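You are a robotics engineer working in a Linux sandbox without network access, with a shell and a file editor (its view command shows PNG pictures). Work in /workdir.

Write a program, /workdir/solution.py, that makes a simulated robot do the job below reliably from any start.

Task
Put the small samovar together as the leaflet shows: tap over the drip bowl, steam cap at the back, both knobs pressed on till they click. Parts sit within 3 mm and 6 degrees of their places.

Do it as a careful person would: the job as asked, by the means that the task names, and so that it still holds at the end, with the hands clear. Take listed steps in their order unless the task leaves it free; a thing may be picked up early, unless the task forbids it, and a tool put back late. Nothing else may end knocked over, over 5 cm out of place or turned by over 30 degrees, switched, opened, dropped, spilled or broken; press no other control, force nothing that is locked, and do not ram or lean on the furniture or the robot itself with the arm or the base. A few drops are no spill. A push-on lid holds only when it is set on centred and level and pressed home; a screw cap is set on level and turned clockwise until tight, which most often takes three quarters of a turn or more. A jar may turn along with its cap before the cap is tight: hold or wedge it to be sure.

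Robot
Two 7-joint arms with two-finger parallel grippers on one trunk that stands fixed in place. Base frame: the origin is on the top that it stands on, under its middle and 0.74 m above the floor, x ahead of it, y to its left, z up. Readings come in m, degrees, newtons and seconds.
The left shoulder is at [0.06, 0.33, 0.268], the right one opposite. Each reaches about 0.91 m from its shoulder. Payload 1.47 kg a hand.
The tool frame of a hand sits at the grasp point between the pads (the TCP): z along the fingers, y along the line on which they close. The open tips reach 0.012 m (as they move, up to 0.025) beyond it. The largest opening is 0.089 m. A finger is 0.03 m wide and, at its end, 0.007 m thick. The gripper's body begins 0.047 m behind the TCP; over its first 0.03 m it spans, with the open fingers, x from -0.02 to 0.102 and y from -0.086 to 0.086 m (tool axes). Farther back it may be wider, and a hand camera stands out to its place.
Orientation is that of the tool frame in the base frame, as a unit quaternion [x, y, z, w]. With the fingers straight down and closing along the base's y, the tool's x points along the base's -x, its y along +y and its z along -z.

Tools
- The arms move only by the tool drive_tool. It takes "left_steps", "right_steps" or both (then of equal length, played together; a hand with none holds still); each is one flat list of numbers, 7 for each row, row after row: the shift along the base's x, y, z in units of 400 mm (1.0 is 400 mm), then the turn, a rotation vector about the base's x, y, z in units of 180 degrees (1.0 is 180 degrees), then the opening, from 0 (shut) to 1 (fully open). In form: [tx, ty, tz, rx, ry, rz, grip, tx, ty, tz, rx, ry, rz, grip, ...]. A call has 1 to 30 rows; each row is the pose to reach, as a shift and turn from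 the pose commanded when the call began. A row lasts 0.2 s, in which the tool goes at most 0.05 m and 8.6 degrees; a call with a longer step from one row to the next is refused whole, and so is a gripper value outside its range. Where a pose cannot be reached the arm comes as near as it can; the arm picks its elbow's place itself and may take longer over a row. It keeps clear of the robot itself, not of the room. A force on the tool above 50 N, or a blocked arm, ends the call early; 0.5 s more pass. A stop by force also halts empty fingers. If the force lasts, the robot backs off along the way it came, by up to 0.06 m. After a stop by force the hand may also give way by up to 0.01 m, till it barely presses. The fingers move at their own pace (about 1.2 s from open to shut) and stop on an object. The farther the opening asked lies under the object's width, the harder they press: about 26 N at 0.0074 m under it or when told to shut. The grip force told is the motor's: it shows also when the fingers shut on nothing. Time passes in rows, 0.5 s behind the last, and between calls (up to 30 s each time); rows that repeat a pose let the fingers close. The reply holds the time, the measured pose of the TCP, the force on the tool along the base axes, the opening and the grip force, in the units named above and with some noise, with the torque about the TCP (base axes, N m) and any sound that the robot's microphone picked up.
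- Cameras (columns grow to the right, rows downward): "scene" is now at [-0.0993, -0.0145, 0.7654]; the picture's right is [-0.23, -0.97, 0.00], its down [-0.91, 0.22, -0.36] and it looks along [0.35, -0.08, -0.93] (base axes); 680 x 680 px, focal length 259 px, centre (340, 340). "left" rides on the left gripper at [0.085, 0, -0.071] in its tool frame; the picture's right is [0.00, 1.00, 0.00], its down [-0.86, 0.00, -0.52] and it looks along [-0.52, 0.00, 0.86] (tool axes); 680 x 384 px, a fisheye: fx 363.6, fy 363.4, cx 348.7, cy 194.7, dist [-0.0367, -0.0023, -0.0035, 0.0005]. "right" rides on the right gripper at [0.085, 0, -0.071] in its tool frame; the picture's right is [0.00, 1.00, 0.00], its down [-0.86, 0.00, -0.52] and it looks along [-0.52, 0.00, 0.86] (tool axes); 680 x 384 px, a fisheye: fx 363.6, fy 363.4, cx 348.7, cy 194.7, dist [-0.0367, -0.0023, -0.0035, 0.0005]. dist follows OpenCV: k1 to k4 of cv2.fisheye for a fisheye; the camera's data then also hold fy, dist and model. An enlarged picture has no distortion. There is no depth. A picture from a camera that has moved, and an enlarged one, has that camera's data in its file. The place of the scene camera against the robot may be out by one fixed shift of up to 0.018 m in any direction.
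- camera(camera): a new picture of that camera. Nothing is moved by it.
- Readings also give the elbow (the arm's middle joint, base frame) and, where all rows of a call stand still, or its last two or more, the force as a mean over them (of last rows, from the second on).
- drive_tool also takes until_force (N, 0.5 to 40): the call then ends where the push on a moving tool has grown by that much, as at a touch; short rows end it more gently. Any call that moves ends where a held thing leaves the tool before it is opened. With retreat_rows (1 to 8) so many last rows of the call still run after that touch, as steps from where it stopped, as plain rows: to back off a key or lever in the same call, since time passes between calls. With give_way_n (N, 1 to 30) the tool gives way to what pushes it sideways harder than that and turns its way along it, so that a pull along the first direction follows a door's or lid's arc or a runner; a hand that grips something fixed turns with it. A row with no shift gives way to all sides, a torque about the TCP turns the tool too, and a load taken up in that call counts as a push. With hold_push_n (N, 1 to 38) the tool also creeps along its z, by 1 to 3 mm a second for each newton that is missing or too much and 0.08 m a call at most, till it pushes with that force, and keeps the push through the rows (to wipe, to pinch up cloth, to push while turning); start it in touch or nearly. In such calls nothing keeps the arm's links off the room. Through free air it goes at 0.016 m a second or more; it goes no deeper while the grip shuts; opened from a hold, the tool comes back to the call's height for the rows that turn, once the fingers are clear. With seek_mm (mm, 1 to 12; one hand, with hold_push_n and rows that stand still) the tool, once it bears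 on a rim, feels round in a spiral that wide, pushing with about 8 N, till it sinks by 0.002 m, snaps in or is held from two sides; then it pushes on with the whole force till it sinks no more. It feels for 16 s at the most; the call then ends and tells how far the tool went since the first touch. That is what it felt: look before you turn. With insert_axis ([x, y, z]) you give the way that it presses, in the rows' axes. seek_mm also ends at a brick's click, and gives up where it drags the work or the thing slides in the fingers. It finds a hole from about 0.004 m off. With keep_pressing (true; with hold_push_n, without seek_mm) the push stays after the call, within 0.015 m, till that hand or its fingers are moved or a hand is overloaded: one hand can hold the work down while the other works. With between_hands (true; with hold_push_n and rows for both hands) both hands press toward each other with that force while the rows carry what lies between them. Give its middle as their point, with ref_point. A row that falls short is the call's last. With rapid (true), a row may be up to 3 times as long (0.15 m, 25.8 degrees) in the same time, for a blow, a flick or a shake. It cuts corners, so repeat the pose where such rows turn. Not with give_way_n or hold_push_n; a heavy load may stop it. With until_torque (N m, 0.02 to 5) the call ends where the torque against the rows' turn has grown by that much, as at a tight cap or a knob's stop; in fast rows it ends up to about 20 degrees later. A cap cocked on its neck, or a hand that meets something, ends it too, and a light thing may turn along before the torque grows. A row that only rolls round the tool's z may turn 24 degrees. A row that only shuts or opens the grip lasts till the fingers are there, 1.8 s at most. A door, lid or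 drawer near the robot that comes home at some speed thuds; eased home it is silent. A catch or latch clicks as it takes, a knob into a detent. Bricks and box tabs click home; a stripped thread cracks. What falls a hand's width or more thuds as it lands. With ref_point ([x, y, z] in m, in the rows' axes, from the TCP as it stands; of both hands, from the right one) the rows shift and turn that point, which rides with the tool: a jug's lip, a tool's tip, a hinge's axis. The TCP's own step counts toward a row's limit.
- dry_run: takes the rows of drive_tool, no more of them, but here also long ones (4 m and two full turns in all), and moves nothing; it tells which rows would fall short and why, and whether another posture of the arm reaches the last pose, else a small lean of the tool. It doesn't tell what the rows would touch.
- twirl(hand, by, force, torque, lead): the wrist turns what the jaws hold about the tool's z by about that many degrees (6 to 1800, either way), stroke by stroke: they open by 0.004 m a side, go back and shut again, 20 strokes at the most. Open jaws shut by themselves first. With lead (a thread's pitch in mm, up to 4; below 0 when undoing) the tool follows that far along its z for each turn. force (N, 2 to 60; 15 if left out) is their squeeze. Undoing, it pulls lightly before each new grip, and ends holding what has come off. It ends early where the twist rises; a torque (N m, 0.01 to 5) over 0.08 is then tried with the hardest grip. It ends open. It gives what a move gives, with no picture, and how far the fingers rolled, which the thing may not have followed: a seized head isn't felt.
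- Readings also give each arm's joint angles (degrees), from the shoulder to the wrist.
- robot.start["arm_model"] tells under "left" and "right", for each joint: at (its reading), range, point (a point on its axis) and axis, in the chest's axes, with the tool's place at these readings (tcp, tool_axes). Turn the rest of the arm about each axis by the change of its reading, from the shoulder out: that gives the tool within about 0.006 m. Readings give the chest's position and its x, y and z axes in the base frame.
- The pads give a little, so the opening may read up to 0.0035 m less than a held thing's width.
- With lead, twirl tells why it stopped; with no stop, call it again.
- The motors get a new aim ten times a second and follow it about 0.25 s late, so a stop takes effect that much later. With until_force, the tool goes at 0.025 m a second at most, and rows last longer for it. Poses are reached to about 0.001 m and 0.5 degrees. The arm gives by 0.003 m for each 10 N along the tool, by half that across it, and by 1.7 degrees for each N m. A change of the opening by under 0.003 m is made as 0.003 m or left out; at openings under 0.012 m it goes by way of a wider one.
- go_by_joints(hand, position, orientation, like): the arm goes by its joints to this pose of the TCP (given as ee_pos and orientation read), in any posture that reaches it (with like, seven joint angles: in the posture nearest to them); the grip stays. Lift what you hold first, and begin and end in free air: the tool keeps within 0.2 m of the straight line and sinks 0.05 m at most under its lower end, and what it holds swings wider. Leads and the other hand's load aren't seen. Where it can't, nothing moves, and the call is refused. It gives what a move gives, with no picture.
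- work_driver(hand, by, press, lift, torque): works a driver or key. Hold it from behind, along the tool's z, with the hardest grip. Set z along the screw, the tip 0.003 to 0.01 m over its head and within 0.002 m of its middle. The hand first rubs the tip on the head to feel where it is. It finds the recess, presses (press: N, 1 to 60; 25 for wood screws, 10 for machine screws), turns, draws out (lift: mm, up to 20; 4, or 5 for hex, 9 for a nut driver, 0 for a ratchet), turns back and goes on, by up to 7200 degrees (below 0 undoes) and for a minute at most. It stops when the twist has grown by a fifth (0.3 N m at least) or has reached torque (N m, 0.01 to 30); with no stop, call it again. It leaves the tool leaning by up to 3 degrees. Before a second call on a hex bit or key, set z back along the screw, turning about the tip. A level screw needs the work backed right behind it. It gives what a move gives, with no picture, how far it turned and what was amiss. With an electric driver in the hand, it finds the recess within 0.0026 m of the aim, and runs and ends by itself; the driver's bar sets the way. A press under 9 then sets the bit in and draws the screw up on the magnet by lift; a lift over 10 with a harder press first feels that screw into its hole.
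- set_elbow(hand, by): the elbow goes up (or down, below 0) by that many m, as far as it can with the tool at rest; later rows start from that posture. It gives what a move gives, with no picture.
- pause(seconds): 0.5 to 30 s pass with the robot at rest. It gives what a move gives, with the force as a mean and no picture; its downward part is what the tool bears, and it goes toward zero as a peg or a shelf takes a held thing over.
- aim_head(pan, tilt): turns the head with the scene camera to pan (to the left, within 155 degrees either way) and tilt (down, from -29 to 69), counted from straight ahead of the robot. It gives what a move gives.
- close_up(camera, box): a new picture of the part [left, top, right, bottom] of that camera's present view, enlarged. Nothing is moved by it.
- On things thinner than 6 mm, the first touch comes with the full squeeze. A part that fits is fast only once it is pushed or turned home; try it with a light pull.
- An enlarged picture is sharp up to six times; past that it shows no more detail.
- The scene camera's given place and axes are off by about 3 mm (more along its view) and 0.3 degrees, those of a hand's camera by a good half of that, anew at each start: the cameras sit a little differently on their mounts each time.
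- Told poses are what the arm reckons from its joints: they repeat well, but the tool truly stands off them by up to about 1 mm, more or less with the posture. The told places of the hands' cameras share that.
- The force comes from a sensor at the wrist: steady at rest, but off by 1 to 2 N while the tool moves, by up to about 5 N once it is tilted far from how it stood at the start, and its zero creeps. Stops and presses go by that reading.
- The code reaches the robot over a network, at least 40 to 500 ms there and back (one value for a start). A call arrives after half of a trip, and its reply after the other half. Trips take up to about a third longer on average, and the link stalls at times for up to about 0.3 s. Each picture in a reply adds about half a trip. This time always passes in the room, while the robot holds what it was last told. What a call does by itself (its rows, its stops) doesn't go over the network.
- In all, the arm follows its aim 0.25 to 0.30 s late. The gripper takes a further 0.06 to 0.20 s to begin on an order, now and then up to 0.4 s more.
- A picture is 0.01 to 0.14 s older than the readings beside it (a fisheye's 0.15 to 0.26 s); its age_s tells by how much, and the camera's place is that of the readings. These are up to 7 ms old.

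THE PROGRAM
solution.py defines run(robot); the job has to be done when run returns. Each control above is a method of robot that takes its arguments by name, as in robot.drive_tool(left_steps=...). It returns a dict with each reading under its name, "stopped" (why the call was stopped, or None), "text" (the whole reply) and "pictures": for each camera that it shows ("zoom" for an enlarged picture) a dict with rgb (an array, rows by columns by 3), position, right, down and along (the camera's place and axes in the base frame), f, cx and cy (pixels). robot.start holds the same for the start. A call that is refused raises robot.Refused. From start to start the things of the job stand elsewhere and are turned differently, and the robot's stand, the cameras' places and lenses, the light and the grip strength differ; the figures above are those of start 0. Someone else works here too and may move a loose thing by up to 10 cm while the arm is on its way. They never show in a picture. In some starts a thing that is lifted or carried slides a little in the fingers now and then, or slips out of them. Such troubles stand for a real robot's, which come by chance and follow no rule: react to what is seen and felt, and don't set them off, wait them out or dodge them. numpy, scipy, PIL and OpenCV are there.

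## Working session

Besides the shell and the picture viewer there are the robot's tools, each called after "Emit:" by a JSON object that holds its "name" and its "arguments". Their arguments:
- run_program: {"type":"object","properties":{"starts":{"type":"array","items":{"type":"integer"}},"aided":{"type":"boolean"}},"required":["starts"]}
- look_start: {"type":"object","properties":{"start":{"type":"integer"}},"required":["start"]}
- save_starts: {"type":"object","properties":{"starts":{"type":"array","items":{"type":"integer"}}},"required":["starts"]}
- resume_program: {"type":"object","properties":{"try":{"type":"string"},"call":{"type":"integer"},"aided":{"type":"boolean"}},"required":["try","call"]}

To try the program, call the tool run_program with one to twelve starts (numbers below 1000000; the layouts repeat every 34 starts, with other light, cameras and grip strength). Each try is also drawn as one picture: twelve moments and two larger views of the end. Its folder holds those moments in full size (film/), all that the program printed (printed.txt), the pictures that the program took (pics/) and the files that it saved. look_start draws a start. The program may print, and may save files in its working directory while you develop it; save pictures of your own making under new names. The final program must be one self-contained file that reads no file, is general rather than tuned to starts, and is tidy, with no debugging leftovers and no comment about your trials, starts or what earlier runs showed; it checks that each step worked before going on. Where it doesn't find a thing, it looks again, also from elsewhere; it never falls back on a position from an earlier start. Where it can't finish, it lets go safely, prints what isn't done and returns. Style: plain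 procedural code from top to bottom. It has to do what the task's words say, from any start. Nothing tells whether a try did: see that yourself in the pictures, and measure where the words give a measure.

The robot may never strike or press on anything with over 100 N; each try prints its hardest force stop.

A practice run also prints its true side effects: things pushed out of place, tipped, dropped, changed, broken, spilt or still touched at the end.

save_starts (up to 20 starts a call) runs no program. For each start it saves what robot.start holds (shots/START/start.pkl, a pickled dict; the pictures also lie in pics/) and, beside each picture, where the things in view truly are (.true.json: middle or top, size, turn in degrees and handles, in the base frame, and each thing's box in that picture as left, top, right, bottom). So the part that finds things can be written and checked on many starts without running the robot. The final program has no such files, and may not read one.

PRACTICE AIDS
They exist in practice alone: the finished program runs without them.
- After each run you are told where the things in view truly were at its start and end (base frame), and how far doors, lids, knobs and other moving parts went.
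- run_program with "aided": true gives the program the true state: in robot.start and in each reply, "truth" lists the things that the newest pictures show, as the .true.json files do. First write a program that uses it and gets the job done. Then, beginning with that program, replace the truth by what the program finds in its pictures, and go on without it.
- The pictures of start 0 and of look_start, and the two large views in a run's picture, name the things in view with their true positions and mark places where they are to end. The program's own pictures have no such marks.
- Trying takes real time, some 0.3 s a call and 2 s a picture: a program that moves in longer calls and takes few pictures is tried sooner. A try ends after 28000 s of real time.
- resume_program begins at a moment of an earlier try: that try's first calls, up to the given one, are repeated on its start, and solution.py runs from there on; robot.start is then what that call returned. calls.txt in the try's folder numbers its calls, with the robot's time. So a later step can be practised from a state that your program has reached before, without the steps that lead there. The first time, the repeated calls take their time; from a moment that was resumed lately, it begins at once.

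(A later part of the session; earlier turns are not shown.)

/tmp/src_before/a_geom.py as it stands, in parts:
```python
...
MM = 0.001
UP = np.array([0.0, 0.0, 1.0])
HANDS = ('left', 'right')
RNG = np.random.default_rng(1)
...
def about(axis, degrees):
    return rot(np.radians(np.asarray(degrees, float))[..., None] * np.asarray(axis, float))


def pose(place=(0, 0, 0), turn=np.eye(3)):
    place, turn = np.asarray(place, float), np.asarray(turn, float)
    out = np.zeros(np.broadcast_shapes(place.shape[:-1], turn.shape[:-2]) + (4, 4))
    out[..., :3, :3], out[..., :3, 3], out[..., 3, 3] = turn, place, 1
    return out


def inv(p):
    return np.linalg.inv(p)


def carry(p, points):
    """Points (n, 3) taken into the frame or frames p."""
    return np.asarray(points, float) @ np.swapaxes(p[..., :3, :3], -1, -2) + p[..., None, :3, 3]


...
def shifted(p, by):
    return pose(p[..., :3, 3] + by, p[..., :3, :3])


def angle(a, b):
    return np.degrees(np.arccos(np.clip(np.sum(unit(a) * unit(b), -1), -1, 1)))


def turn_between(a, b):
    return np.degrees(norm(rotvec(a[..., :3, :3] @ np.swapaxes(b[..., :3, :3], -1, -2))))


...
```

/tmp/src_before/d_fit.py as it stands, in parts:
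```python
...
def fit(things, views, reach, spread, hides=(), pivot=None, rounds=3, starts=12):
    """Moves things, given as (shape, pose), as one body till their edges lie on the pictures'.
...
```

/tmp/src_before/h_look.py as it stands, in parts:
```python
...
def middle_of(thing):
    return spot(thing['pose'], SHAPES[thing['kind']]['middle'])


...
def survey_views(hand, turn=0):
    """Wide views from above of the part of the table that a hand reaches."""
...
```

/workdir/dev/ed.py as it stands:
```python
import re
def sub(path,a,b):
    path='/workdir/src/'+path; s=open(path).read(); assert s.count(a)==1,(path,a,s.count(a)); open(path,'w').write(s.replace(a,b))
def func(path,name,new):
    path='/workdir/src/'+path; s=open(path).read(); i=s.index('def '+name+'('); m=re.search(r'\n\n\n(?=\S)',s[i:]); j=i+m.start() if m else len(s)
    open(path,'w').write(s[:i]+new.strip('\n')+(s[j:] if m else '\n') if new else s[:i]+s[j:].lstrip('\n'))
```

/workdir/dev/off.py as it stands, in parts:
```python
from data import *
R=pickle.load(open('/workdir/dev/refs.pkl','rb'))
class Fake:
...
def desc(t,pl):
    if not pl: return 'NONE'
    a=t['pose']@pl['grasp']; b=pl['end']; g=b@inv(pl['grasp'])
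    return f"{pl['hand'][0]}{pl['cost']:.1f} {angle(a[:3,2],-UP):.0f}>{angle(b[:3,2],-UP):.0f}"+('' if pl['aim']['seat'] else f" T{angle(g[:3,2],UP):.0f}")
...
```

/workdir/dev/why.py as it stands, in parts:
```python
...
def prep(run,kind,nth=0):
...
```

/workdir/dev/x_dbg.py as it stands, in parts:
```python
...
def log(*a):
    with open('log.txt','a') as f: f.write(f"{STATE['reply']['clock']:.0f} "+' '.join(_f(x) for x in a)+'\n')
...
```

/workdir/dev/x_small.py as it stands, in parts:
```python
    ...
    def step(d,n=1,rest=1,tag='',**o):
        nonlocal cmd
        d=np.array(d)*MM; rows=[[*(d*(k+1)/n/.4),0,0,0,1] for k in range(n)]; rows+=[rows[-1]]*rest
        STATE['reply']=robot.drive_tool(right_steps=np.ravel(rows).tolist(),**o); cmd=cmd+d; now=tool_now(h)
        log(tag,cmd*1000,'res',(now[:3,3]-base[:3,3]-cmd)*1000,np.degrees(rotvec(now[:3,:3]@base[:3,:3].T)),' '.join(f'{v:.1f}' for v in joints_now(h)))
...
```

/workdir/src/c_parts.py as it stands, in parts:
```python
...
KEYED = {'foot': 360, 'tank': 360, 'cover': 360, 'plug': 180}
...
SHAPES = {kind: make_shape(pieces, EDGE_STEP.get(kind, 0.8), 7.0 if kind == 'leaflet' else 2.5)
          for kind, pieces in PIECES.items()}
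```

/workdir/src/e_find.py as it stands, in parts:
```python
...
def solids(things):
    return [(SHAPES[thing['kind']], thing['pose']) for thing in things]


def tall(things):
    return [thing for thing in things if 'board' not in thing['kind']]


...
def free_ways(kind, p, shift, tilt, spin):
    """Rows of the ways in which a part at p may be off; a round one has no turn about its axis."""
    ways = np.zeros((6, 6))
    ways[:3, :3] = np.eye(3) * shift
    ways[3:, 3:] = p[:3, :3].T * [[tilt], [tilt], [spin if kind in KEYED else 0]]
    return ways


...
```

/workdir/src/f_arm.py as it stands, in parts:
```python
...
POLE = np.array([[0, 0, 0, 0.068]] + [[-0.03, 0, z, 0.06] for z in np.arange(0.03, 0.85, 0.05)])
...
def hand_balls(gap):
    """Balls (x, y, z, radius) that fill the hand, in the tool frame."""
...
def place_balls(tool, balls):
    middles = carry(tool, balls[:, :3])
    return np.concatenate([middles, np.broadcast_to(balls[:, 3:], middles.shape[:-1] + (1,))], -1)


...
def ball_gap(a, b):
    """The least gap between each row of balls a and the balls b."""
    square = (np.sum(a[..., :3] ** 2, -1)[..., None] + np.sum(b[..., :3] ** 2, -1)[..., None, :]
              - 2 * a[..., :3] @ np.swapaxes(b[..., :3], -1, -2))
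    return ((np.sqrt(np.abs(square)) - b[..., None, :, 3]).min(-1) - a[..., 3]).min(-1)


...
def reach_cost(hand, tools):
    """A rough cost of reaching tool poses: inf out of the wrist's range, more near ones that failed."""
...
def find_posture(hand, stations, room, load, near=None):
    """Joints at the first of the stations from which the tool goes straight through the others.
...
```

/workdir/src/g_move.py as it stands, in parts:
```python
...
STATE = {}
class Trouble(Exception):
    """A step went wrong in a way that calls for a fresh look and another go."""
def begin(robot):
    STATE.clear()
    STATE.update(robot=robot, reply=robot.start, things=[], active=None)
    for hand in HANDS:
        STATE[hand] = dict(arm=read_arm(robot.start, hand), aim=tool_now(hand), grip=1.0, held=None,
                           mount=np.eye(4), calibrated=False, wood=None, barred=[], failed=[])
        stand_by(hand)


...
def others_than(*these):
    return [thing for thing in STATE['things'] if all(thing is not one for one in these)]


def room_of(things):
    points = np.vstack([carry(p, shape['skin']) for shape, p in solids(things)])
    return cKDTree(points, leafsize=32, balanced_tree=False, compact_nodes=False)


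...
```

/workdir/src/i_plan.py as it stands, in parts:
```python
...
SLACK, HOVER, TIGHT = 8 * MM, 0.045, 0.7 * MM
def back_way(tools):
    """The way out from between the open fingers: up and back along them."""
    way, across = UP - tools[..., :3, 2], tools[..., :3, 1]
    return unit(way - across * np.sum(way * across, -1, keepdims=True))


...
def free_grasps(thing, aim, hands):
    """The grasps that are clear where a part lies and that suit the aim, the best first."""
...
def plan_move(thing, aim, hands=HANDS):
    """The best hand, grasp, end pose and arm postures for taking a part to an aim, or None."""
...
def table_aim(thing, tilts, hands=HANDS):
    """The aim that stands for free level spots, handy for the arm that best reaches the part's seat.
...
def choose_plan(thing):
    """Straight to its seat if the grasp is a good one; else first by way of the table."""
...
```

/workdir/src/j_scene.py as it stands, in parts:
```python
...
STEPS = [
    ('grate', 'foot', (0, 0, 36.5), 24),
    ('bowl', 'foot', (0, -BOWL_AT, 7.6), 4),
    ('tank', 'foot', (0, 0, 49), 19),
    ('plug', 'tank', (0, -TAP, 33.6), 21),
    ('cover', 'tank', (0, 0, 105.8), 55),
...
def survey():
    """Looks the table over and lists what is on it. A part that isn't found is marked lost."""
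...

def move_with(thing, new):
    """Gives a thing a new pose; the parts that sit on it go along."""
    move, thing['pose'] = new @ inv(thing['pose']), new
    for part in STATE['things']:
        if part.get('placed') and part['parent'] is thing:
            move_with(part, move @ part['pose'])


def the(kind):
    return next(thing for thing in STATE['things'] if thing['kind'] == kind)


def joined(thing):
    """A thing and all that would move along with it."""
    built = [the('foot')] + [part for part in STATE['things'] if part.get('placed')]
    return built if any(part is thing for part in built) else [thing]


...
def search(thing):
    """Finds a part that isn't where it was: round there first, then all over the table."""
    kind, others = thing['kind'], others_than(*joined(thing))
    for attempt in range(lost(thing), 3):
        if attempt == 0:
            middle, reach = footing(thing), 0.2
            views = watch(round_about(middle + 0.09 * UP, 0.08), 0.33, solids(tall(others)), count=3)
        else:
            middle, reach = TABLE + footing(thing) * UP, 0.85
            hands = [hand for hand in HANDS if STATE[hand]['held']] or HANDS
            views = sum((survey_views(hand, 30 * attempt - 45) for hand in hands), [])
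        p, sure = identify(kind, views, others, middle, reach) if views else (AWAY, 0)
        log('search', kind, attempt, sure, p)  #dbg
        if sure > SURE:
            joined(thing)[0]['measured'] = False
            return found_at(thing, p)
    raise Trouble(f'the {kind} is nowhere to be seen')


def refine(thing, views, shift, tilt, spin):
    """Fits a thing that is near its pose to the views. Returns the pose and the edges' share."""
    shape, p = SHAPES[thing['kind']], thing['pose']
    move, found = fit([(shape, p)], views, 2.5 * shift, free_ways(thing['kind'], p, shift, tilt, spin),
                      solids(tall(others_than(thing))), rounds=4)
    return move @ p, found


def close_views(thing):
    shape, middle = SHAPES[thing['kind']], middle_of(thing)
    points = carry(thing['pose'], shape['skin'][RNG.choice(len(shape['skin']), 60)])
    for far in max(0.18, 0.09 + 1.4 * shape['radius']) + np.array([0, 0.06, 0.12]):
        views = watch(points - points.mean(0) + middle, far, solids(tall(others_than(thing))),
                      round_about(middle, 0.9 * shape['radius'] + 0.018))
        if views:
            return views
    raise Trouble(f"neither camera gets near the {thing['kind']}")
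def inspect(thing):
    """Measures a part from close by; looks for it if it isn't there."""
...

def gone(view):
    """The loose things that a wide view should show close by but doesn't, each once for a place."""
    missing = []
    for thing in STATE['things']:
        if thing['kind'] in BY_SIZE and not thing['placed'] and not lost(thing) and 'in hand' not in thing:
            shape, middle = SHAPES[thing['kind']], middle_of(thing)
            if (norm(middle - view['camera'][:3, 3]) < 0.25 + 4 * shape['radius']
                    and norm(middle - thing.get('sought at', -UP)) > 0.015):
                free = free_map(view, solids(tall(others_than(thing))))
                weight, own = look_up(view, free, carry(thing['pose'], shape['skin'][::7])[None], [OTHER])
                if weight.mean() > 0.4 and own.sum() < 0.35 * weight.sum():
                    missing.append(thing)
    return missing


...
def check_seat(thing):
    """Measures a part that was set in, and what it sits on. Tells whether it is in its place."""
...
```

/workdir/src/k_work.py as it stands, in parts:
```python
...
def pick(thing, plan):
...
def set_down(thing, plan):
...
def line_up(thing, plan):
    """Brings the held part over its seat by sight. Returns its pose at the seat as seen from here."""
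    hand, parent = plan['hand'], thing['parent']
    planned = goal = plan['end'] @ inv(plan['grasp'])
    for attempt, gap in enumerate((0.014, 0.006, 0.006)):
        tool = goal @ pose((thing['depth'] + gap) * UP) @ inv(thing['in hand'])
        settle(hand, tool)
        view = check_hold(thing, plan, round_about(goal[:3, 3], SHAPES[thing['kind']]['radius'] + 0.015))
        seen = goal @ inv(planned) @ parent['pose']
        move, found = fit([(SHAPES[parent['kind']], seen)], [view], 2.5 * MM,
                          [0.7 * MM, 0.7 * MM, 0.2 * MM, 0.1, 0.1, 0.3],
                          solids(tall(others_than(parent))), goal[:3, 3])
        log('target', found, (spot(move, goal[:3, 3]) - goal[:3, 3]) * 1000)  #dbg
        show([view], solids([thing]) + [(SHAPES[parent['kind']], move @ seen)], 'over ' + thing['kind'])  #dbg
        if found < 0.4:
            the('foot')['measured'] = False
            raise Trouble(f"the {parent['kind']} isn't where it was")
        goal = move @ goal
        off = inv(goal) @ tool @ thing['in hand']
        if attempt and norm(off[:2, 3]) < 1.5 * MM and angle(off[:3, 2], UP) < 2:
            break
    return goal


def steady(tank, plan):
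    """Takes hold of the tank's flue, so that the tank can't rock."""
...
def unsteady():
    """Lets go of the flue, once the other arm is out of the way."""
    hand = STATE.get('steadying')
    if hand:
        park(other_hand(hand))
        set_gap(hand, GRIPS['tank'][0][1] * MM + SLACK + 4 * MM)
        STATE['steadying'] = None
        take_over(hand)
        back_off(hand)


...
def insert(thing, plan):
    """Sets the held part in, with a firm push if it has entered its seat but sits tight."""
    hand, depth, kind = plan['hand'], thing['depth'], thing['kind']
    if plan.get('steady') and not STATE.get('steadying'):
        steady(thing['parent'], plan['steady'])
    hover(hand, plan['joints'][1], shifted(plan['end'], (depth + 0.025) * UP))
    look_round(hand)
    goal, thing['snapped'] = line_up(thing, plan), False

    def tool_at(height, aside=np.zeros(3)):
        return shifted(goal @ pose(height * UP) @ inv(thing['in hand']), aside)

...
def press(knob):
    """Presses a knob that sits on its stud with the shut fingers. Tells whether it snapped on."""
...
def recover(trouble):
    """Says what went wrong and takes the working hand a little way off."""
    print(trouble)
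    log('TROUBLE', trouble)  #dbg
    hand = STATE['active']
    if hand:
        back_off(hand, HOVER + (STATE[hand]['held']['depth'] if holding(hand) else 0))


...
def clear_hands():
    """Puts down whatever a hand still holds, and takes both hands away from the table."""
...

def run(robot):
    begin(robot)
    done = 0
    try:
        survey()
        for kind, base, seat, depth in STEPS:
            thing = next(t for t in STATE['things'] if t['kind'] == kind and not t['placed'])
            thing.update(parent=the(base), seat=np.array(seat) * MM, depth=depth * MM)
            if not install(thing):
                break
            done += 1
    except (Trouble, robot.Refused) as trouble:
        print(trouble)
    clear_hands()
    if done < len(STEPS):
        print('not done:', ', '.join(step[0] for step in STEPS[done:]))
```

```bash
cd /workdir && cat > /tmp/e5.py <<'E'
import sys; sys.path.insert(0,'/workdir/dev')
from ed import *
sub('j_scene.py','''            views = sum((survey_views(hand, 30 * attempt - 45) for hand in hands), [])
''','''            views = sum((survey_views(hand, RNG.uniform(-25, 25)) for hand in hands), [])
''')
sub('j_scene.py','''    raise Trouble(f'the {kind} is nowhere to be seen')
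''','''    STATE['vain searches'] += 1
    raise Trouble(f'the {kind} is nowhere to be seen')
''')
sub('g_move.py','''    STATE.update(robot=robot, reply=robot.start, things=[], active=None)
''','''    STATE.update({'robot': robot, 'reply': robot.start, 'things': [], 'active': None,
                  'steadying': None, 'troubles': 0, 'vain searches': 0})
''')
sub('k_work.py',"""plan.get('steady') and not STATE.get('steadying')""","""plan.get('steady') and not STATE['steadying']""")
sub('k_work.py',"""    hand = STATE.get('steadying')""","""    hand = STATE['steadying']""")
sub('k_work.py','''    print(trouble)
    log('TROUBLE', trouble)  #dbg
''','''    print(trouble)
    STATE['troubles'] += 1
    log('TROUBLE', trouble)  #dbg
''')
func('k_work.py','install','''
def seated(thing):
    """Presses a knob that hasn't clicked yet, and tells whether the part sits as it should."""
    for _ in range(2 * (thing['kind'] == 'knob')):
        thing['snapped'] = thing['snapped'] or press(thing)
    return any(check_seat(thing) for _ in range(2)) and (thing['kind'] != 'knob' or thing['snapped'])


def move_part(thing):
    """One move of a part: to its seat, or to a spot on the table for a better grasp."""
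    plan = choose_plan(thing)
    if not plan:
        raise Trouble(f"there is no way to take the {thing['kind']}")
    log('plan', thing['kind'], plan['hand'], plan['cost'], plan['aim']['seat'], angle((thing['pose'] @ plan['grasp'])[:3, 2], -UP), angle(plan['end'][:3, 2], -UP), plan['end'][:3, 3], plan.get('steady') and plan['steady']['cost'])  #dbg
    if thing['at seat'] and plan.get('steady'):
        steady(thing['parent'], plan['steady'])
    if 'in hand' not in thing:
        pick(thing, plan)
    if plan['aim']['seat']:
        insert(thing, plan)
    else:
        set_down(thing, plan)


def install(thing):
    """Takes one part to its seat, with as many goes as it needs."""
    thing['placed'], STATE['vain searches'] = False, 0
    for hand in HANDS:
        STATE[hand].update(barred=[], failed=[])
    for _ in range(16):
        try:
            unsteady()
            if not the('foot')['measured']:
                inspect(the('tank') if the('tank')['placed'] else the('foot'))
            if thing['at seat'] and seated(thing):
                thing['placed'] = True
                return
            if thing['at seat']: log('TROUBLE not seated')  #dbg
            if not thing['at seat'] and 'in hand' not in thing:
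                inspect(thing)
            move_part(thing)
        except (Trouble, STATE['robot'].Refused) as trouble:
            recover(trouble)
        if STATE['vain searches'] > 2:
            break
    raise Trouble(f"the {thing['kind']} can't be put in its place")
''')
func('k_work.py','run','''
def run(robot):
    begin(robot)
    parts = []
    try:
        survey()
        for kind, base, seat, depth in STEPS:
            thing = next(t for t in STATE['things'] if t['kind'] == kind and not t['placed'])
            thing.update(parent=the(base), seat=np.array(seat) * MM, depth=depth * MM)
            parts.append(thing)
            install(thing)
        # A mishap may have upset a part that was set in before it: check the open ones again.
        for thing in parts:
            if STATE['troubles'] and thing['kind'] in ('bowl', 'plug', 'cap', 'knob', 'crown'):
                install(thing)
    except (Trouble, robot.Refused) as trouble:
        print(trouble)
    clear_hands()
    left = [t['kind'] for t in parts if not t['placed']] + [step[0] for step in STEPS[len(parts):]]
    print('not done: ' + ', '.join(left) if left else 'the samovar is put together')
''')
E
python /tmp/e5.py && cat > dev/x_fault.py <<'E'
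_line_up,_push_home,_once=line_up,push_home,set()
def line_up(thing,plan):
    goal=_line_up(thing,plan); k=thing['kind']
    if k in('tank','plug','cover') and k not in _once:
        _once.add(k); log('FAULT turn',k); return goal@pose(turn=about(UP,{'tank':5,'plug':9,'cover':-8}[k]))
    if k in('bowl','cap','damper') and k not in _once:
        _once.add(k); log('FAULT shift',k); return shifted(goal,np.array([{'bowl':6,'cap':3,'damper':4}[k],0,0])*MM)
    return goal
def push_home(hand,thing,zero,floor,most):
    if thing['kind']=='knob' and 'knob' not in _once:
        _once.add('knob'); log('FAULT no push'); return False
    return _push_home(hand,thing,zero,floor,most)
E
python build.py dev/x_dbg.py dev/x_fault.py
```

```text
(no output)
```

Emit:
{"name": "run_program", "arguments": {"starts": [26,11,12]}}

```text
start 26: the program ran to its end; ended at 1697 s after 1247 calls; force stops 0; side effects: none; picture: runs/035_start26/film.png
truly, at the start (base frame, m): samovar foot middle [0.262, -0.153, 0.03], turned 103.0 degrees; samovar tank middle [0.361, 0.173, 0.089], turned -88.0 degrees; drip bowl middle [0.156, 0.147, 0.024], turned -61.0 degrees; fire grate middle [0.132, 0.013, 0.026], turned 34.0 degrees; tap plug middle [0.273, -0.634, 0.036], turned 58.0 degrees; samovar cover middle [0.305, -0.473, 0.024], turned -179.0 degrees; steam cap middle [0.197, -0.628, 0.021], turned 118.0 degrees; samovar crown middle [0.156, -0.536, 0.029], turned -59.0 degrees; flue damper middle [0.123, -0.616, 0.029], turned 149.0 degrees; cover knob middle [0.334, -0.373, 0.009], turned 64.0 degrees; cover knob middle [0.208, -0.471, 0.019], turned -16.0 degrees; samovar leaflet middle [0.528, -0.215, 0.133], turned -90.0 degrees; samovar tank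 board middle [0.257, 0.118, 0.011], turned -86.0 degrees
truly, at the end (base frame, m): samovar foot middle [0.262, -0.153, 0.03], turned 103.0 degrees; samovar tank middle [0.256, -0.153, 0.128], turned 108.0 degrees; drip bowl middle [0.327, -0.138, 0.022], turned 26.0 degrees; tap plug middle [0.313, -0.134, 0.109], turned 109.0 degrees; samovar cover middle [0.235, -0.16, 0.168], turned 100.0 degrees; steam cap middle [0.438, 0.256, 0.012], turned 64.0 degrees; samovar crown middle [0.156, -0.536, 0.029], turned -59.0 degrees; flue damper middle [0.123, -0.616, 0.029], turned 149.0 degrees; cover knob middle [0.334, -0.373, 0.009], turned 64.0 degrees; cover knob middle [0.207, -0.473, 0.019], turned -94.0 degrees; samovar parts board middle [0.26, -0.525, 0.015], turned -90.0 degrees
the bowl didn't go in
the tank isn't where it was
the left arm finds no way
the cap didn't go in
the cap didn't go in
the cap didn't go in
the cap didn't go in
the cap didn't go in
the cap didn't go in
the cap didn't go in
the cap didn't go in
the cap didn't go in
the cap didn't go in
the cap didn't go in
the cap didn't go in
the cap didn't go in
the cap didn't go in
the cap didn't go in
the cap can't be put in its place
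not done: cap, knob, knob, crown, damper

start 11: the program ran to its end; ended at 870 s after 533 calls; force stops 0; side effects: none; picture: runs/035_start11/film.png
truly, at the start (base frame, m): samovar foot middle [0.268, 0.117, 0.03], turned -66.0 degrees; samovar tank middle [0.445, 0.51, 0.089], turned -117.0 degrees; drip bowl middle [0.258, 0.482, 0.024], turned 169.0 degrees; fire grate middle [0.224, 0.326, 0.026], turned 142.0 degrees; tap plug middle [0.486, -0.33, 0.027], turned 60.0 degrees; samovar cover middle [0.421, -0.172, 0.024], turned 13.0 degrees; steam cap middle [0.221, -0.376, 0.009], turned 178.0 degrees; samovar crown middle [0.216, -0.136, 0.029], turned 6.0 degrees; flue damper middle [0.374, -0.322, 0.029], turned -165.0 degrees; cover knob middle [0.31, -0.167, 0.019], turned 120.0 degrees; cover knob middle [0.255, -0.268, 0.019], turned -153.0 degrees; samovar leaflet middle [0.608, 0.045, 0.133], turned -90.0 degrees; samovar parts board middle [0.33, -0.235, 0.015], turned -93.0 degrees; samovar tank board middle [0.352, 0.436, 0.011], turned -88.0 degrees
truly, at the end (base frame, m): samovar foot middle [0.268, 0.117, 0.03], turned -66.0 degrees; samovar tank middle [0.274, 0.118, 0.128], turned -61.0 degrees; drip bowl middle [0.207, 0.088, 0.022], turned 86.0 degrees; tap plug middle [0.062, 0.038, 0.007], turned 84.0 degrees; samovar cover middle [0.421, -0.172, 0.024], turned 13.0 degrees; steam cap middle [0.221, -0.376, 0.009], turned 178.0 degrees; samovar crown middle [0.216, -0.136, 0.029], turned 6.0 degrees; flue damper middle [0.374, -0.322, 0.029], turned -165.0 degrees; cover knob middle [0.31, -0.167, 0.019], turned 120.0 degrees; cover knob middle [0.255, -0.268, 0.019], turned -153.0 degrees
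the bowl didn't go in
the plug isn't at its seat
there is no way to take the plug
there is no way to take the plug
there is no way to take the plug
there is no way to take the plug
there is no way to take the plug
there is no way to take the plug
there is no way to take the plug
there is no way to take the plug
there is no way to take the plug
there is no way to take the plug
there is no way to take the plug
there is no way to take the plug
there is no way to take the plug
there is no way to take the plug
the plug can't be put in its place
not done: plug, cover, cap, knob, knob, crown, damper

start 12: the program ran to its end; ended at 1699 s after 1381 calls; force stops 0; side effects: none; picture: runs/035_start12/film.png
truly, at the start (base frame, m): samovar foot middle [0.377, -0.225, 0.03], turned -10.0 degrees; samovar tank middle [0.384, 0.141, 0.089], turned 22.0 degrees; drip bowl middle [0.24, 0.138, 0.024], turned -172.0 degrees; fire grate middle [0.2, -0.003, 0.025], turned -135.0 degrees; tap plug middle [0.419, -0.613, 0.036], turned -86.0 degrees; samovar cover middle [0.435, -0.421, 0.024], turned -98.0 degrees; steam cap middle [0.248, -0.634, 0.021], turned -50.0 degrees; samovar crown middle [0.249, -0.512, 0.029], turned -55.0 degrees; flue damper middle [0.343, -0.521, 0.029], turned -178.0 degrees; cover knob middle [0.171, -0.383, 0.009], turned 63.0 degrees; cover knob middle [0.333, -0.465, 0.019], turned 57.0 degrees; samovar leaflet middle [0.628, -0.215, 0.133], turned -90.0 degrees; samovar tank board middle [0.349, 0.093, 0.011], turned -85.0 degrees
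truly, at the end (base frame, m): samovar foot middle [0.377, -0.226, 0.03], turned -10.0 degrees; samovar tank middle [0.381, -0.22, 0.128], turned -3.0 degrees; drip bowl middle [0.365, -0.291, 0.022], turned 14.0 degrees; tap plug middle [0.378, -0.28, 0.109], turned 177.0 degrees; samovar cover middle [0.38, -0.196, 0.168], turned -8.0 degrees; steam cap middle [0.386, -0.154, 0.177], turned 12.0 degrees; samovar crown middle [0.249, -0.512, 0.029], turned -55.0 degrees; flue damper middle [0.343, -0.521, 0.029], turned -178.0 degrees; cover knob middle [0.446, -0.203, 0.16], turned -92.0 degrees; cover knob middle [0.331, -0.463, 0.019], turned 135.0 degrees
the bowl didn't go in
the plug didn't go in
the plug didn't go in
the plug didn't go in
the plug didn't go in
the tank isn't where it was
the cap may have been moved
the knob doesn't go all the way in
the knob didn't go in
the knob isn't at its seat
the knob is nowhere to be seen
the knob is nowhere to be seen
the knob is nowhere to be seen
the knob can't be put in its place
not done: knob, knob, crown, damper
```

```bash
cd /workdir && for s in 26 11 12; do echo "== $s"; grep -v "push\|path\|held\|before grasp\|at grasp\|gripped\|survey\|settle" runs/035_start$s/log.txt | awk '/plan bowl/{p=1} p' | cut -c1-120 | head -$([ $s = 12 ] && echo 0 || echo 52); done
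```

```text
== 26
181 plan bowl right 0.72 True 0.23 0.21 [0.33 -0.14 0.05] None
222 target 0.77 [0.91 1.51 -0.05]
224 target 0.78 [0.03 0.12 -0.05]
224 FAULT shift bowl
227 inserted 0 0 [-0.21 0.31 4.55] [-0.30 -0.30 0.80]
231 inserted 0 1 [-1.88 -0.26 5.37] [0.10 -0.40 0.60]
236 inserted 0 -1 [1.79 0.60 4.11] [-0.10 0.20 0.60]
240 inserted 1 0 [-0.12 -1.10 4.85] [0.10 0.20 1.10]
244 inserted -1 0 [0.13 2.24 4.52] [0.00 -0.40 0.70]
248 inserted 0 2 [-2.89 0.54 4.54] [-0.10 -0.40 1.10]
253 inserted 0 -2 [3.35 0.90 4.93] [0.00 -0.30 0.60]
254 TROUBLE the bowl didn't go in
256 plan bowl right 0.39 True 0.23 0.83 [0.33 -0.14 0.05] None
266 target 0.64 [0.72 2.10 0.00]
268 target 0.75 [-0.28 0.19 -0.12]
272 inserted 0 0 [0.12 -0.01 -0.54] [-0.20 -0.10 0.40]
272 height -0.54
288 parent foot 0.62 [0.34 0.75 -0.42]
288 seat bowl 0.82 0.59 -0.56 0.72 0
310 inspect tank 2 0.85 0.89 [0.3841 0.1741 0.0090 t0.1 y-88.6]
310 plan tank left 0.46 True 0.09 0.23 [0.23 -0.16 0.21] None
335 target 0.98 [-0.36 -0.45 -0.01]
336 target 0.98 [-0.08 -0.13 -0.00]
336 FAULT turn tank
343 inserted 0 0 [0.27 1.03 -1.17] [0.00 -0.20 0.70]
343 height -0.87
356 parent foot 0.94 [-0.42 -0.94 -0.07]
356 seat tank 0.80 1.03 -0.66 0.24 1.86
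377 inspect plug 2 0.84 0.83 [0.2734 -0.6346 0.0085 t0.5 y58.8]
377 plan plug right 1.15 False 0.46 0.00 [0.20 0.04 0.07] None
425 set down None [-0.04 0.54 0.53]
443 inspect plug 2 0.83 0.80 [0.1984 0.0374 0.0086 t0.3 y0.0]
443 plan plug left 3.64 True 0.25 0.16 [0.31 -0.14 0.14] 2.80
502 steady 0.78 [0.55 0.43 -0.08]
508 flue 40.00 [-0.40 -0.20 -0.40]
520 target 0.46 [-0.05 0.35 -0.03]
522 target 0.40 [0.35 0.10 -0.01]
522 TROUBLE the tank isn't where it was
565 inspect tank 2 0.82 0.94 [0.2328 -0.1605 0.0480 t0.0 y108.2]
565 plan plug left 4.63 True 0.11 0.48 [0.31 -0.13 0.14] 4.14
596 steady 0.87 [0.65 0.21 -0.16]
602 flue 40.00 [-0.50 -0.80 -0.10]
612 target 0.69 [-0.09 0.41 0.03]
614 target 0.64 [0.06 -0.09 0.08]
614 FAULT turn plug
619 inserted 0 0 [-0.68 0.01 14.37] [-0.10 -0.40 1.00]
635 height 0.45
668 parent tank 0.57 [0.40 0.73 -0.25]
668 seat plug 0.73 0.84 -0.01 0.39 7.12
683 parent tank 0.66 [0.06 0.05 0.15]
683 seat plug 0.78 0.19 0.47 0.72 7.73
683 TROUBLE not seated
== 11
196 plan bowl left 1.48 True 1.32 0.34 [0.21 0.09 0.05] None
229 target 0.80 [0.41 -1.36 -0.07]
231 target 0.81 [0.24 -0.28 -0.02]
231 FAULT shift bowl
234 inserted 0 0 [0.06 0.34 5.57] [0.10 0.00 1.10]
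238 inserted 0 1 [-0.95 0.04 5.72] [0.10 0.00 0.60]
242 inserted 0 -1 [2.11 0.18 5.75] [0.00 0.00 0.90]
246 inserted 1 0 [0.49 -1.32 5.67] [-0.30 0.10 0.70]
250 inserted -1 0 [0.81 1.59 5.50] [0.40 0.00 0.90]
254 inserted 0 2 [-2.53 1.30 5.53] [0.00 0.30 0.70]
258 inserted 0 -2 [3.59 -0.96 5.60] [-0.10 -0.10 0.80]
259 TROUBLE the bowl didn't go in
262 plan bowl left 0.52 True 0.81 0.81 [0.21 0.09 0.05] None
266 target 0.79 [0.46 -1.35 -0.01]
267 target 0.80 [-0.31 0.16 0.09]
271 inserted 0 0 [0.40 0.22 0.39] [0.50 0.30 1.00]
271 height 0.63
285 parent foot 0.64 [-0.11 -0.62 0.63]
285 seat bowl 0.75 0.83 -0.27 0.53 0
299 inspect tank 2 0.84 0.88 [0.4670 0.4990 0.0091 t0.1 y-116.7]
299 plan tank left 0.38 True 0.09 0.32 [0.29 0.13 0.21] None
332 target 0.93 [-0.40 0.37 -0.02]
334 target 0.91 [-0.01 -0.07 -0.02]
334 FAULT turn tank
340 inserted 0 0 [0.72 0.03 -1.61] [-0.20 -0.20 0.70]
340 height -1.79
359 parent foot 0.94 [-0.27 0.37 0.12]
359 seat tank 0.78 0.95 -1.30 0.30 0.91
381 inspect plug 2 0.84 0.83 [0.4860 -0.3298 -0.0012 t0.1 y60.0]
381 plan plug right 3.07 True 0.15 0.07 [0.22 0.09 0.14] 2.38
418 steady 0.79 [-0.50 0.05 -0.03]
424 flue 40.00 [0.00 -0.80 -0.10]
440 target 0.49 [-1.28 0.59 -0.12]
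441 target 0.43 [0.51 0.27 0.01]
441 FAULT turn plug
445 inserted 0 0 [-0.07 0.35 20] [0.20 0.20 0.90]
450 inserted 0 1 [-0.14 1.69 19.31] [-0.10 0.00 0.70]
481 height -13.70
516 parent tank 0.43 [-0.61 0.41 0.69]
516 TROUBLE the plug isn't at its seat
537 inspect failed plug 2 0
561 search plug 0 0.46 [0.0871 0.0353 0.0080 t45.1 y0.8]
607 search plug 1 0.61 [0.0888 0.0365 0.0124 t102.9 y101.5]
623 inspect plug 2 0.73 0.78 [0.0888 0.0344 0.0109 t99.8 y89.7]
623 TROUBLE there is no way to take the plug
641 inspect plug 2 0.75 0.79 [0.0891 0.0351 0.0116 t100.4 y-89.5]
641 TROUBLE there is no way to take the plug
659 inspect plug 2 0.76 0.81 [0.0891 0.0349 0.0114 t100.2 y90.0]
659 TROUBLE there is no way to take the plug
677 inspect plug 2 0.75 0.79 [0.0890 0.0348 0.0113 t100.4 y90.7]
677 TROUBLE there is no way to take the plug
695 inspect plug 2 0.79 0.88 [0.0892 0.0353 0.0117 t100.7 y-90.0]
== 12
```

```bash
cd /workdir && cat > /tmp/e6.py <<'E'
import sys; sys.path.insert(0,'/workdir/dev')
from ed import *
func('j_scene.py','refine','''
def refine(thing, views, shift, tilt, spin):
    """Fits a thing that is near its pose, with the parts on it, to the views.

    Returns its pose and the share of the edges that were found.
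    """
    body, p, tries = [thing] + parts_on(thing), thing['pose'], []
    hides, ways = solids(tall(others_than(*body))), free_ways(thing['kind'], p, shift, tilt, spin)
    for turn in np.arange(-12, 13, 2.4) if thing['kind'] in KEYED else [0]:
        guess = p @ pose(turn=about(UP, turn)) @ inv(p)
        move, found = fit([(shape, guess @ q) for shape, q in solids(body)], views, 2.5 * shift, ways,
                          hides, rounds=4)
        off = turn_between(move @ guess, np.eye(4))
        tries.append((found - off / 500, move @ guess @ p, found))
    return max(tries, key=lambda t: t[0])[1:]
''')
func('j_scene.py','move_with','''
def parts_on(thing):
    """The parts that have been set on a thing, and those on them."""
    return [above for part in STATE['things'] if part['placed'] and part['parent'] is thing
            for above in [part] + parts_on(part)]


def move_with(thing, new):
    """Gives a thing a new pose; the parts that sit on it go along."""
    move = new @ inv(thing['pose'])
    for part in [thing] + parts_on(thing):
        part['pose'] = move @ part['pose']
''')
sub('j_scene.py','''    built = [the('foot')] + [part for part in STATE['things'] if part.get('placed')]
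''','''    built = [the('foot')] + parts_on(the('foot'))
''')
sub('j_scene.py','''def gone(view):''','''def inspect_samovar():
    """Measures where the samovar stands so far, and how its cover is turned."""
    inspect(the('tank') if the('tank')['placed'] else the('foot'))
    cover = the('cover')
    if cover['placed']:
        p, found = refine(cover, close_views(cover), 0.7 * MM, 0.2, 1.5)
        log('cover again', found, p)  #dbg
        if found > 0.5:
            move_with(cover, p)


def gone(view):''')
sub('k_work.py','''                inspect(the('tank') if the('tank')['placed'] else the('foot'))
''','''                inspect_samovar()
''')
sub('k_work.py','''        move, found = fit([(SHAPES[parent['kind']], seen)], [view], 2.5 * MM,
                          [0.7 * MM, 0.7 * MM, 0.2 * MM, 0.1, 0.1, 0.3],
                          solids(tall(others_than(parent))), goal[:3, 3])
''','''        spin = np.r_[np.radians(np.cross(UP, goal[:3, 3] - seen[:3, 3])), UP]
        ways = np.vstack([np.diag([0.7 * MM, 0.7 * MM, 0.2 * MM, 0.1, 0.1, 0])[:5], 0.6 * spin])
        move, found = fit([(SHAPES[parent['kind']], seen)], [view], 2.5 * MM, ways,
                          solids(tall(others_than(parent))), goal[:3, 3])
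''')
E
python /tmp/e6.py; grep -v "push\|path\|before grasp\|at grasp\|gripped\|survey\|settle" runs/035_start12/log.txt | awk '/plan knob/{p=1} p' | cut -c1-120 | sed -n '5,48p';  grep -v "push\|path\|held\|before grasp\|at grasp\|gripped\|survey\|settle" runs/035_start26/log.txt | awk '$1>=683 && $1<960' | cut -c1-120
```

```text
1053 plan knob right 0.41 True 1.73 0.19 [0.43 -0.20 0.20] None
1084 held 0.84 [-0.40 0.01 1.11] [0.16 -1.96 -0.00]
1084 target 0.69 [-0.29 0.13 0.00]
1085 held 0.86 [-0.14 0.11 0.92] [0.08 -1.42 -0.00]
1085 target 0.80 [-0.05 -0.13 0.02]
1088 inserted 0 0 [0.18 0.18 8.90] [0.50 0.30 0.50]
1089 held 0.88 [-0.08 -0.02 0.95] [-0.40 -1.68 -0.00]
1092 inserted 0 1 [-0.99 1.00 8.87] [-0.40 -0.20 0.40]
1093 held 0.85 [-0.23 -0.16 0.88] [0.06 -1.25 0.00]
1096 inserted 0 -1 [1.36 -0.89 8.63] [0.00 -0.10 0.60]
1098 held 0.89 [-0.17 -0.36 0.69] [-0.41 -1.67 -0.00]
1101 inserted 1 0 [-0.84 -1.56 7.93] [-0.10 0.00 0.00]
1101 held 0.84 [-0.54 -0.17 0.65] [-0.21 -1.58 0.00]
1101 height 7.96
1101 TROUBLE the knob doesn't go all the way in
1103 plan knob right 0.02 True 1.28 1.41 [0.43 -0.20 0.20] None
1106 held 0.85 [-0.08 -0.27 0.70] [-0.58 -2.06 -0.00]
1106 target 0.69 [1.65 0.50 -0.00]
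1107 held 0.83 [-0.45 -0.15 1.00] [-0.42 -2.19 -0.00]
1107 target 0.78 [0.13 -0.08 -0.03]
1110 inserted 0 0 [0.26 0.41 8.56] [0.10 0.30 0.20]
1112 held 0.86 [-0.21 -0.11 0.82] [-0.39 -1.57 -0.00]
1115 inserted 0 1 [-1.11 1.18 9.04] [0.10 0.00 0.40]
1116 held 0.88 [-0.25 0.01 0.69] [-0.21 -1.58 -0.00]
1119 inserted 0 -1 [1.44 -1.31 8.88] [0.30 -0.20 0.70]
1120 held 0.87 [-0.35 0.10 0.80] [-0.22 -1.72 -0.00]
1123 inserted 1 0 [-1.28 -1.23 8.66] [0.10 -0.40 0.80]
1124 held 0.89 [-0.25 0.22 0.68] [-0.17 -1.74 0.00]
1127 inserted -1 0 [1.07 1.14 8.79] [-0.40 -0.30 0.80]
1128 held 0.85 [-0.12 -0.33 0.82] [-0.56 -1.67 0.00]
1131 inserted 0 2 [-2.09 2.71 8.64] [-0.10 0.20 0.50]
1132 held 0.86 [-0.29 -0.16 0.53] [-0.31 -1.38 -0.00]
1136 inserted 0 -2 [2.92 -2.38 8.84] [0.10 -0.10 0.50]
1136 held 0.86 [-0.16 -0.26 0.54] [-0.63 -1.38 0.00]
1136 TROUBLE the knob didn't go in
1138 plan knob right 0.02 True 1.27 1.36 [0.43 -0.20 0.20] None
1141 held 0.86 [-0.26 0.27 1.12] [-0.15 -2.17 0.00]
1141 target 0.63 [0.72 -0.09 -0.03]
1143 held 0.88 [-0.15 0.01 0.82] [-0.75 -1.88 0.00]
1143 target 0.76 [-0.04 0.20 0.01]
1146 inserted 0 0 [0.53 -0.04 8.74] [-0.30 0.00 0.70]
1147 held 0.87 [-0.19 0.29 0.96] [-0.10 -1.51 0.00]
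1150 inserted 0 1 [-1.25 1.22 8.60] [-0.50 0.10 0.80]
1151 held 0.86 [-0.33 -0.13 0.98] [-0.41 -1.77 0.00]
683 parent tank 0.66 [0.06 0.05 0.15]
683 seat plug 0.78 0.19 0.47 0.72 7.73
683 TROUBLE not seated
683 plan plug right 3.48 True 0.56 0.19 [0.31 -0.13 0.14] 3.16
695 TROUBLE the left arm finds no way
715 parent tank 0.76 [-0.48 -0.64 0.09]
715 seat plug 0.82 0.12 0.12 1.12 9.28
731 parent tank 0.76 [-0.08 0.06 0.36]
731 seat plug 0.87 0.27 0.38 1.00 9.82
731 TROUBLE not seated
731 plan plug left 3.26 True 0.86 0.25 [0.31 -0.13 0.14] 2.89
756 steady 0.88 [0.66 -0.35 -0.49]
762 flue 40.00 [-0.50 -0.70 -0.90]
791 target 0.63 [0.03 0.24 0.33]
792 target 0.59 [0.21 0.11 0.06]
797 inserted 0 0 [0.11 0.23 14.59] [0.50 -0.10 -3.40]
815 height 0.68
846 parent tank 0.66 [0.71 0.43 -0.52]
846 seat plug 0.83 0.03 0.46 0.66 0.15
862 inspect cover 2 0.83 0.90 [0.3055 -0.4733 0.0092 t0.2 y-179.2]
862 plan cover right 0.85 True 0.15 0.15 [0.23 -0.16 0.19] None
897 target 0.86 [-0.90 -0.30 -0.01]
899 target 0.85 [-0.00 0.04 -0.00]
899 FAULT turn cover
911 inserted 0 0 [0.04 -0.36 -0.45] [-0.20 -0.60 1.60]
911 height -0.58
923 parent tank 0.74 [-0.55 0.13 -0.17]
923 seat cover 0.72 0.06 0.03 0.55 0.26
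940 inspect cap 2 0.85 0.84 [0.1973 -0.6288 0.0087 t0.3 y0.0]
940 plan cap right 1.17 True 0.30 0.26 [0.19 -0.17 0.19] None
```

```bash
cd /workdir/dev && export OMP_NUM_THREADS=1 OPENBLAS_NUM_THREADS=1 && cat > /tmp/t5.py <<'E'
import sys; sys.path.insert(0,'/workdir/dev')
from why import *
t=prep('10','plug'); f=the('foot'); move_with(f,pose([.295,.129,0],about(UP,-66)))
for hd in (84,174):
  t['pose']=pose([.089,.035,.0115],about(UP,hd+180 if hd==84 else hd)@about([1,0,0],-100)); p=t['pose']; print(p[:3,2],middle_of(t),carry(p,SHAPES['plug']['hull'])[:,2].min())
  room=room_of(others_than(t))
  for name,aim in (('up',table_aim(t,(0,))),('lying',table_aim(t,(95,110,125))),('rough',table_aim(t,()))):
    G=free_grasps(t,aim,HANDS); print(name,len(G),desc(t,plan_move(t,aim)))
    for g in G[::len(G)//4+1]:
        T=p@g['grasp']; hb=hand_balls(g['width']+SLACK)
        print('  ',round(g['cost'],1),round(g['width']*1e3),round(angle(T[:3,2],-UP)),'pole',round(ball_gap(place_balls(T,hb),POLE)*1e3),[reach_cost(h,T[None]).round(1)[0] for h in HANDS],[find_posture(h,[shifted(T,HOVER*back_way(T)),T],room,hb) is not None for h in HANDS])
E
python /tmp/t5.py
```

```text
[ 0.9794 -0.1029 -0.1736] [0.1154 0.0322 0.0068] -0.0003520698718157307
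up 10 r11.9 33>68 T0
   9.2 27 25 pole 34 [np.float64(0.3), np.float64(0.2)] [True, True]
   9.5 27 25 pole 34 [np.float64(0.3), np.float64(0.2)] [True, True]
   9.8 27 33 pole 35 [np.float64(0.4), np.float64(0.2)] [True, True]
   10.4 27 25 pole 33 [np.float64(0.3), np.float64(0.2)] [True, True]
lying 45 l6.0 3>3 T95
   4.6 27 3 pole 39 [np.float64(0.0), np.float64(0.0)] [True, True]
   5.8 27 5 pole 38 [np.float64(0.0), np.float64(0.0)] [True, True]
   6.8 27 13 pole 26 [np.float64(0.7), np.float64(0.7)] [False, False]
   8.0 27 18 pole 31 [np.float64(0.2), np.float64(0.1)] [True, True]
rough 712 l2.4 0>0 T100
   0.9 27 0 pole 29 [np.float64(0.0), np.float64(0.0)] [True, True]
   3.2 27 30 pole 30 [np.float64(0.3), np.float64(0.3)] [True, True]
   4.3 46 0 pole 22 [np.float64(0.0), np.float64(0.0)] [True, True]
   5.1 41 20 pole 19 [np.float64(0.3), np.float64(0.0)] [True, True]
[-0.1029 -0.9794 -0.1736] [0.0862 0.0086 0.0068] -0.0003520698718157307
up 2 NONE
   9.0 27 63 pole -12 [np.float64(2.3), np.float64(inf)] [False, False]
   9.5 27 63 pole -12 [np.float64(2.2), np.float64(inf)] [False, False]
lying 9 NONE
   9.5 27 63 pole -12 [np.float64(2.3), np.float64(inf)] [False, False]
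   10.7 27 43 pole -10 [np.float64(2.2), np.float64(1.9)] [False, False]
   11.5 27 58 pole -10 [np.float64(inf), np.float64(1.3)] [False, False]
rough 250 NONE
   2.4 27 20 pole -6 [np.float64(1.3), np.float64(1.4)] [False, False]
   4.2 33 10 pole -7 [np.float64(0.7), np.float64(0.9)] [False, False]
   5.0 51 10 pole -4 [np.float64(0.4), np.float64(0.3)] [False, False]
   6.0 52 30 pole 5 [np.float64(0.1), np.float64(0.3)] [False, False]
```

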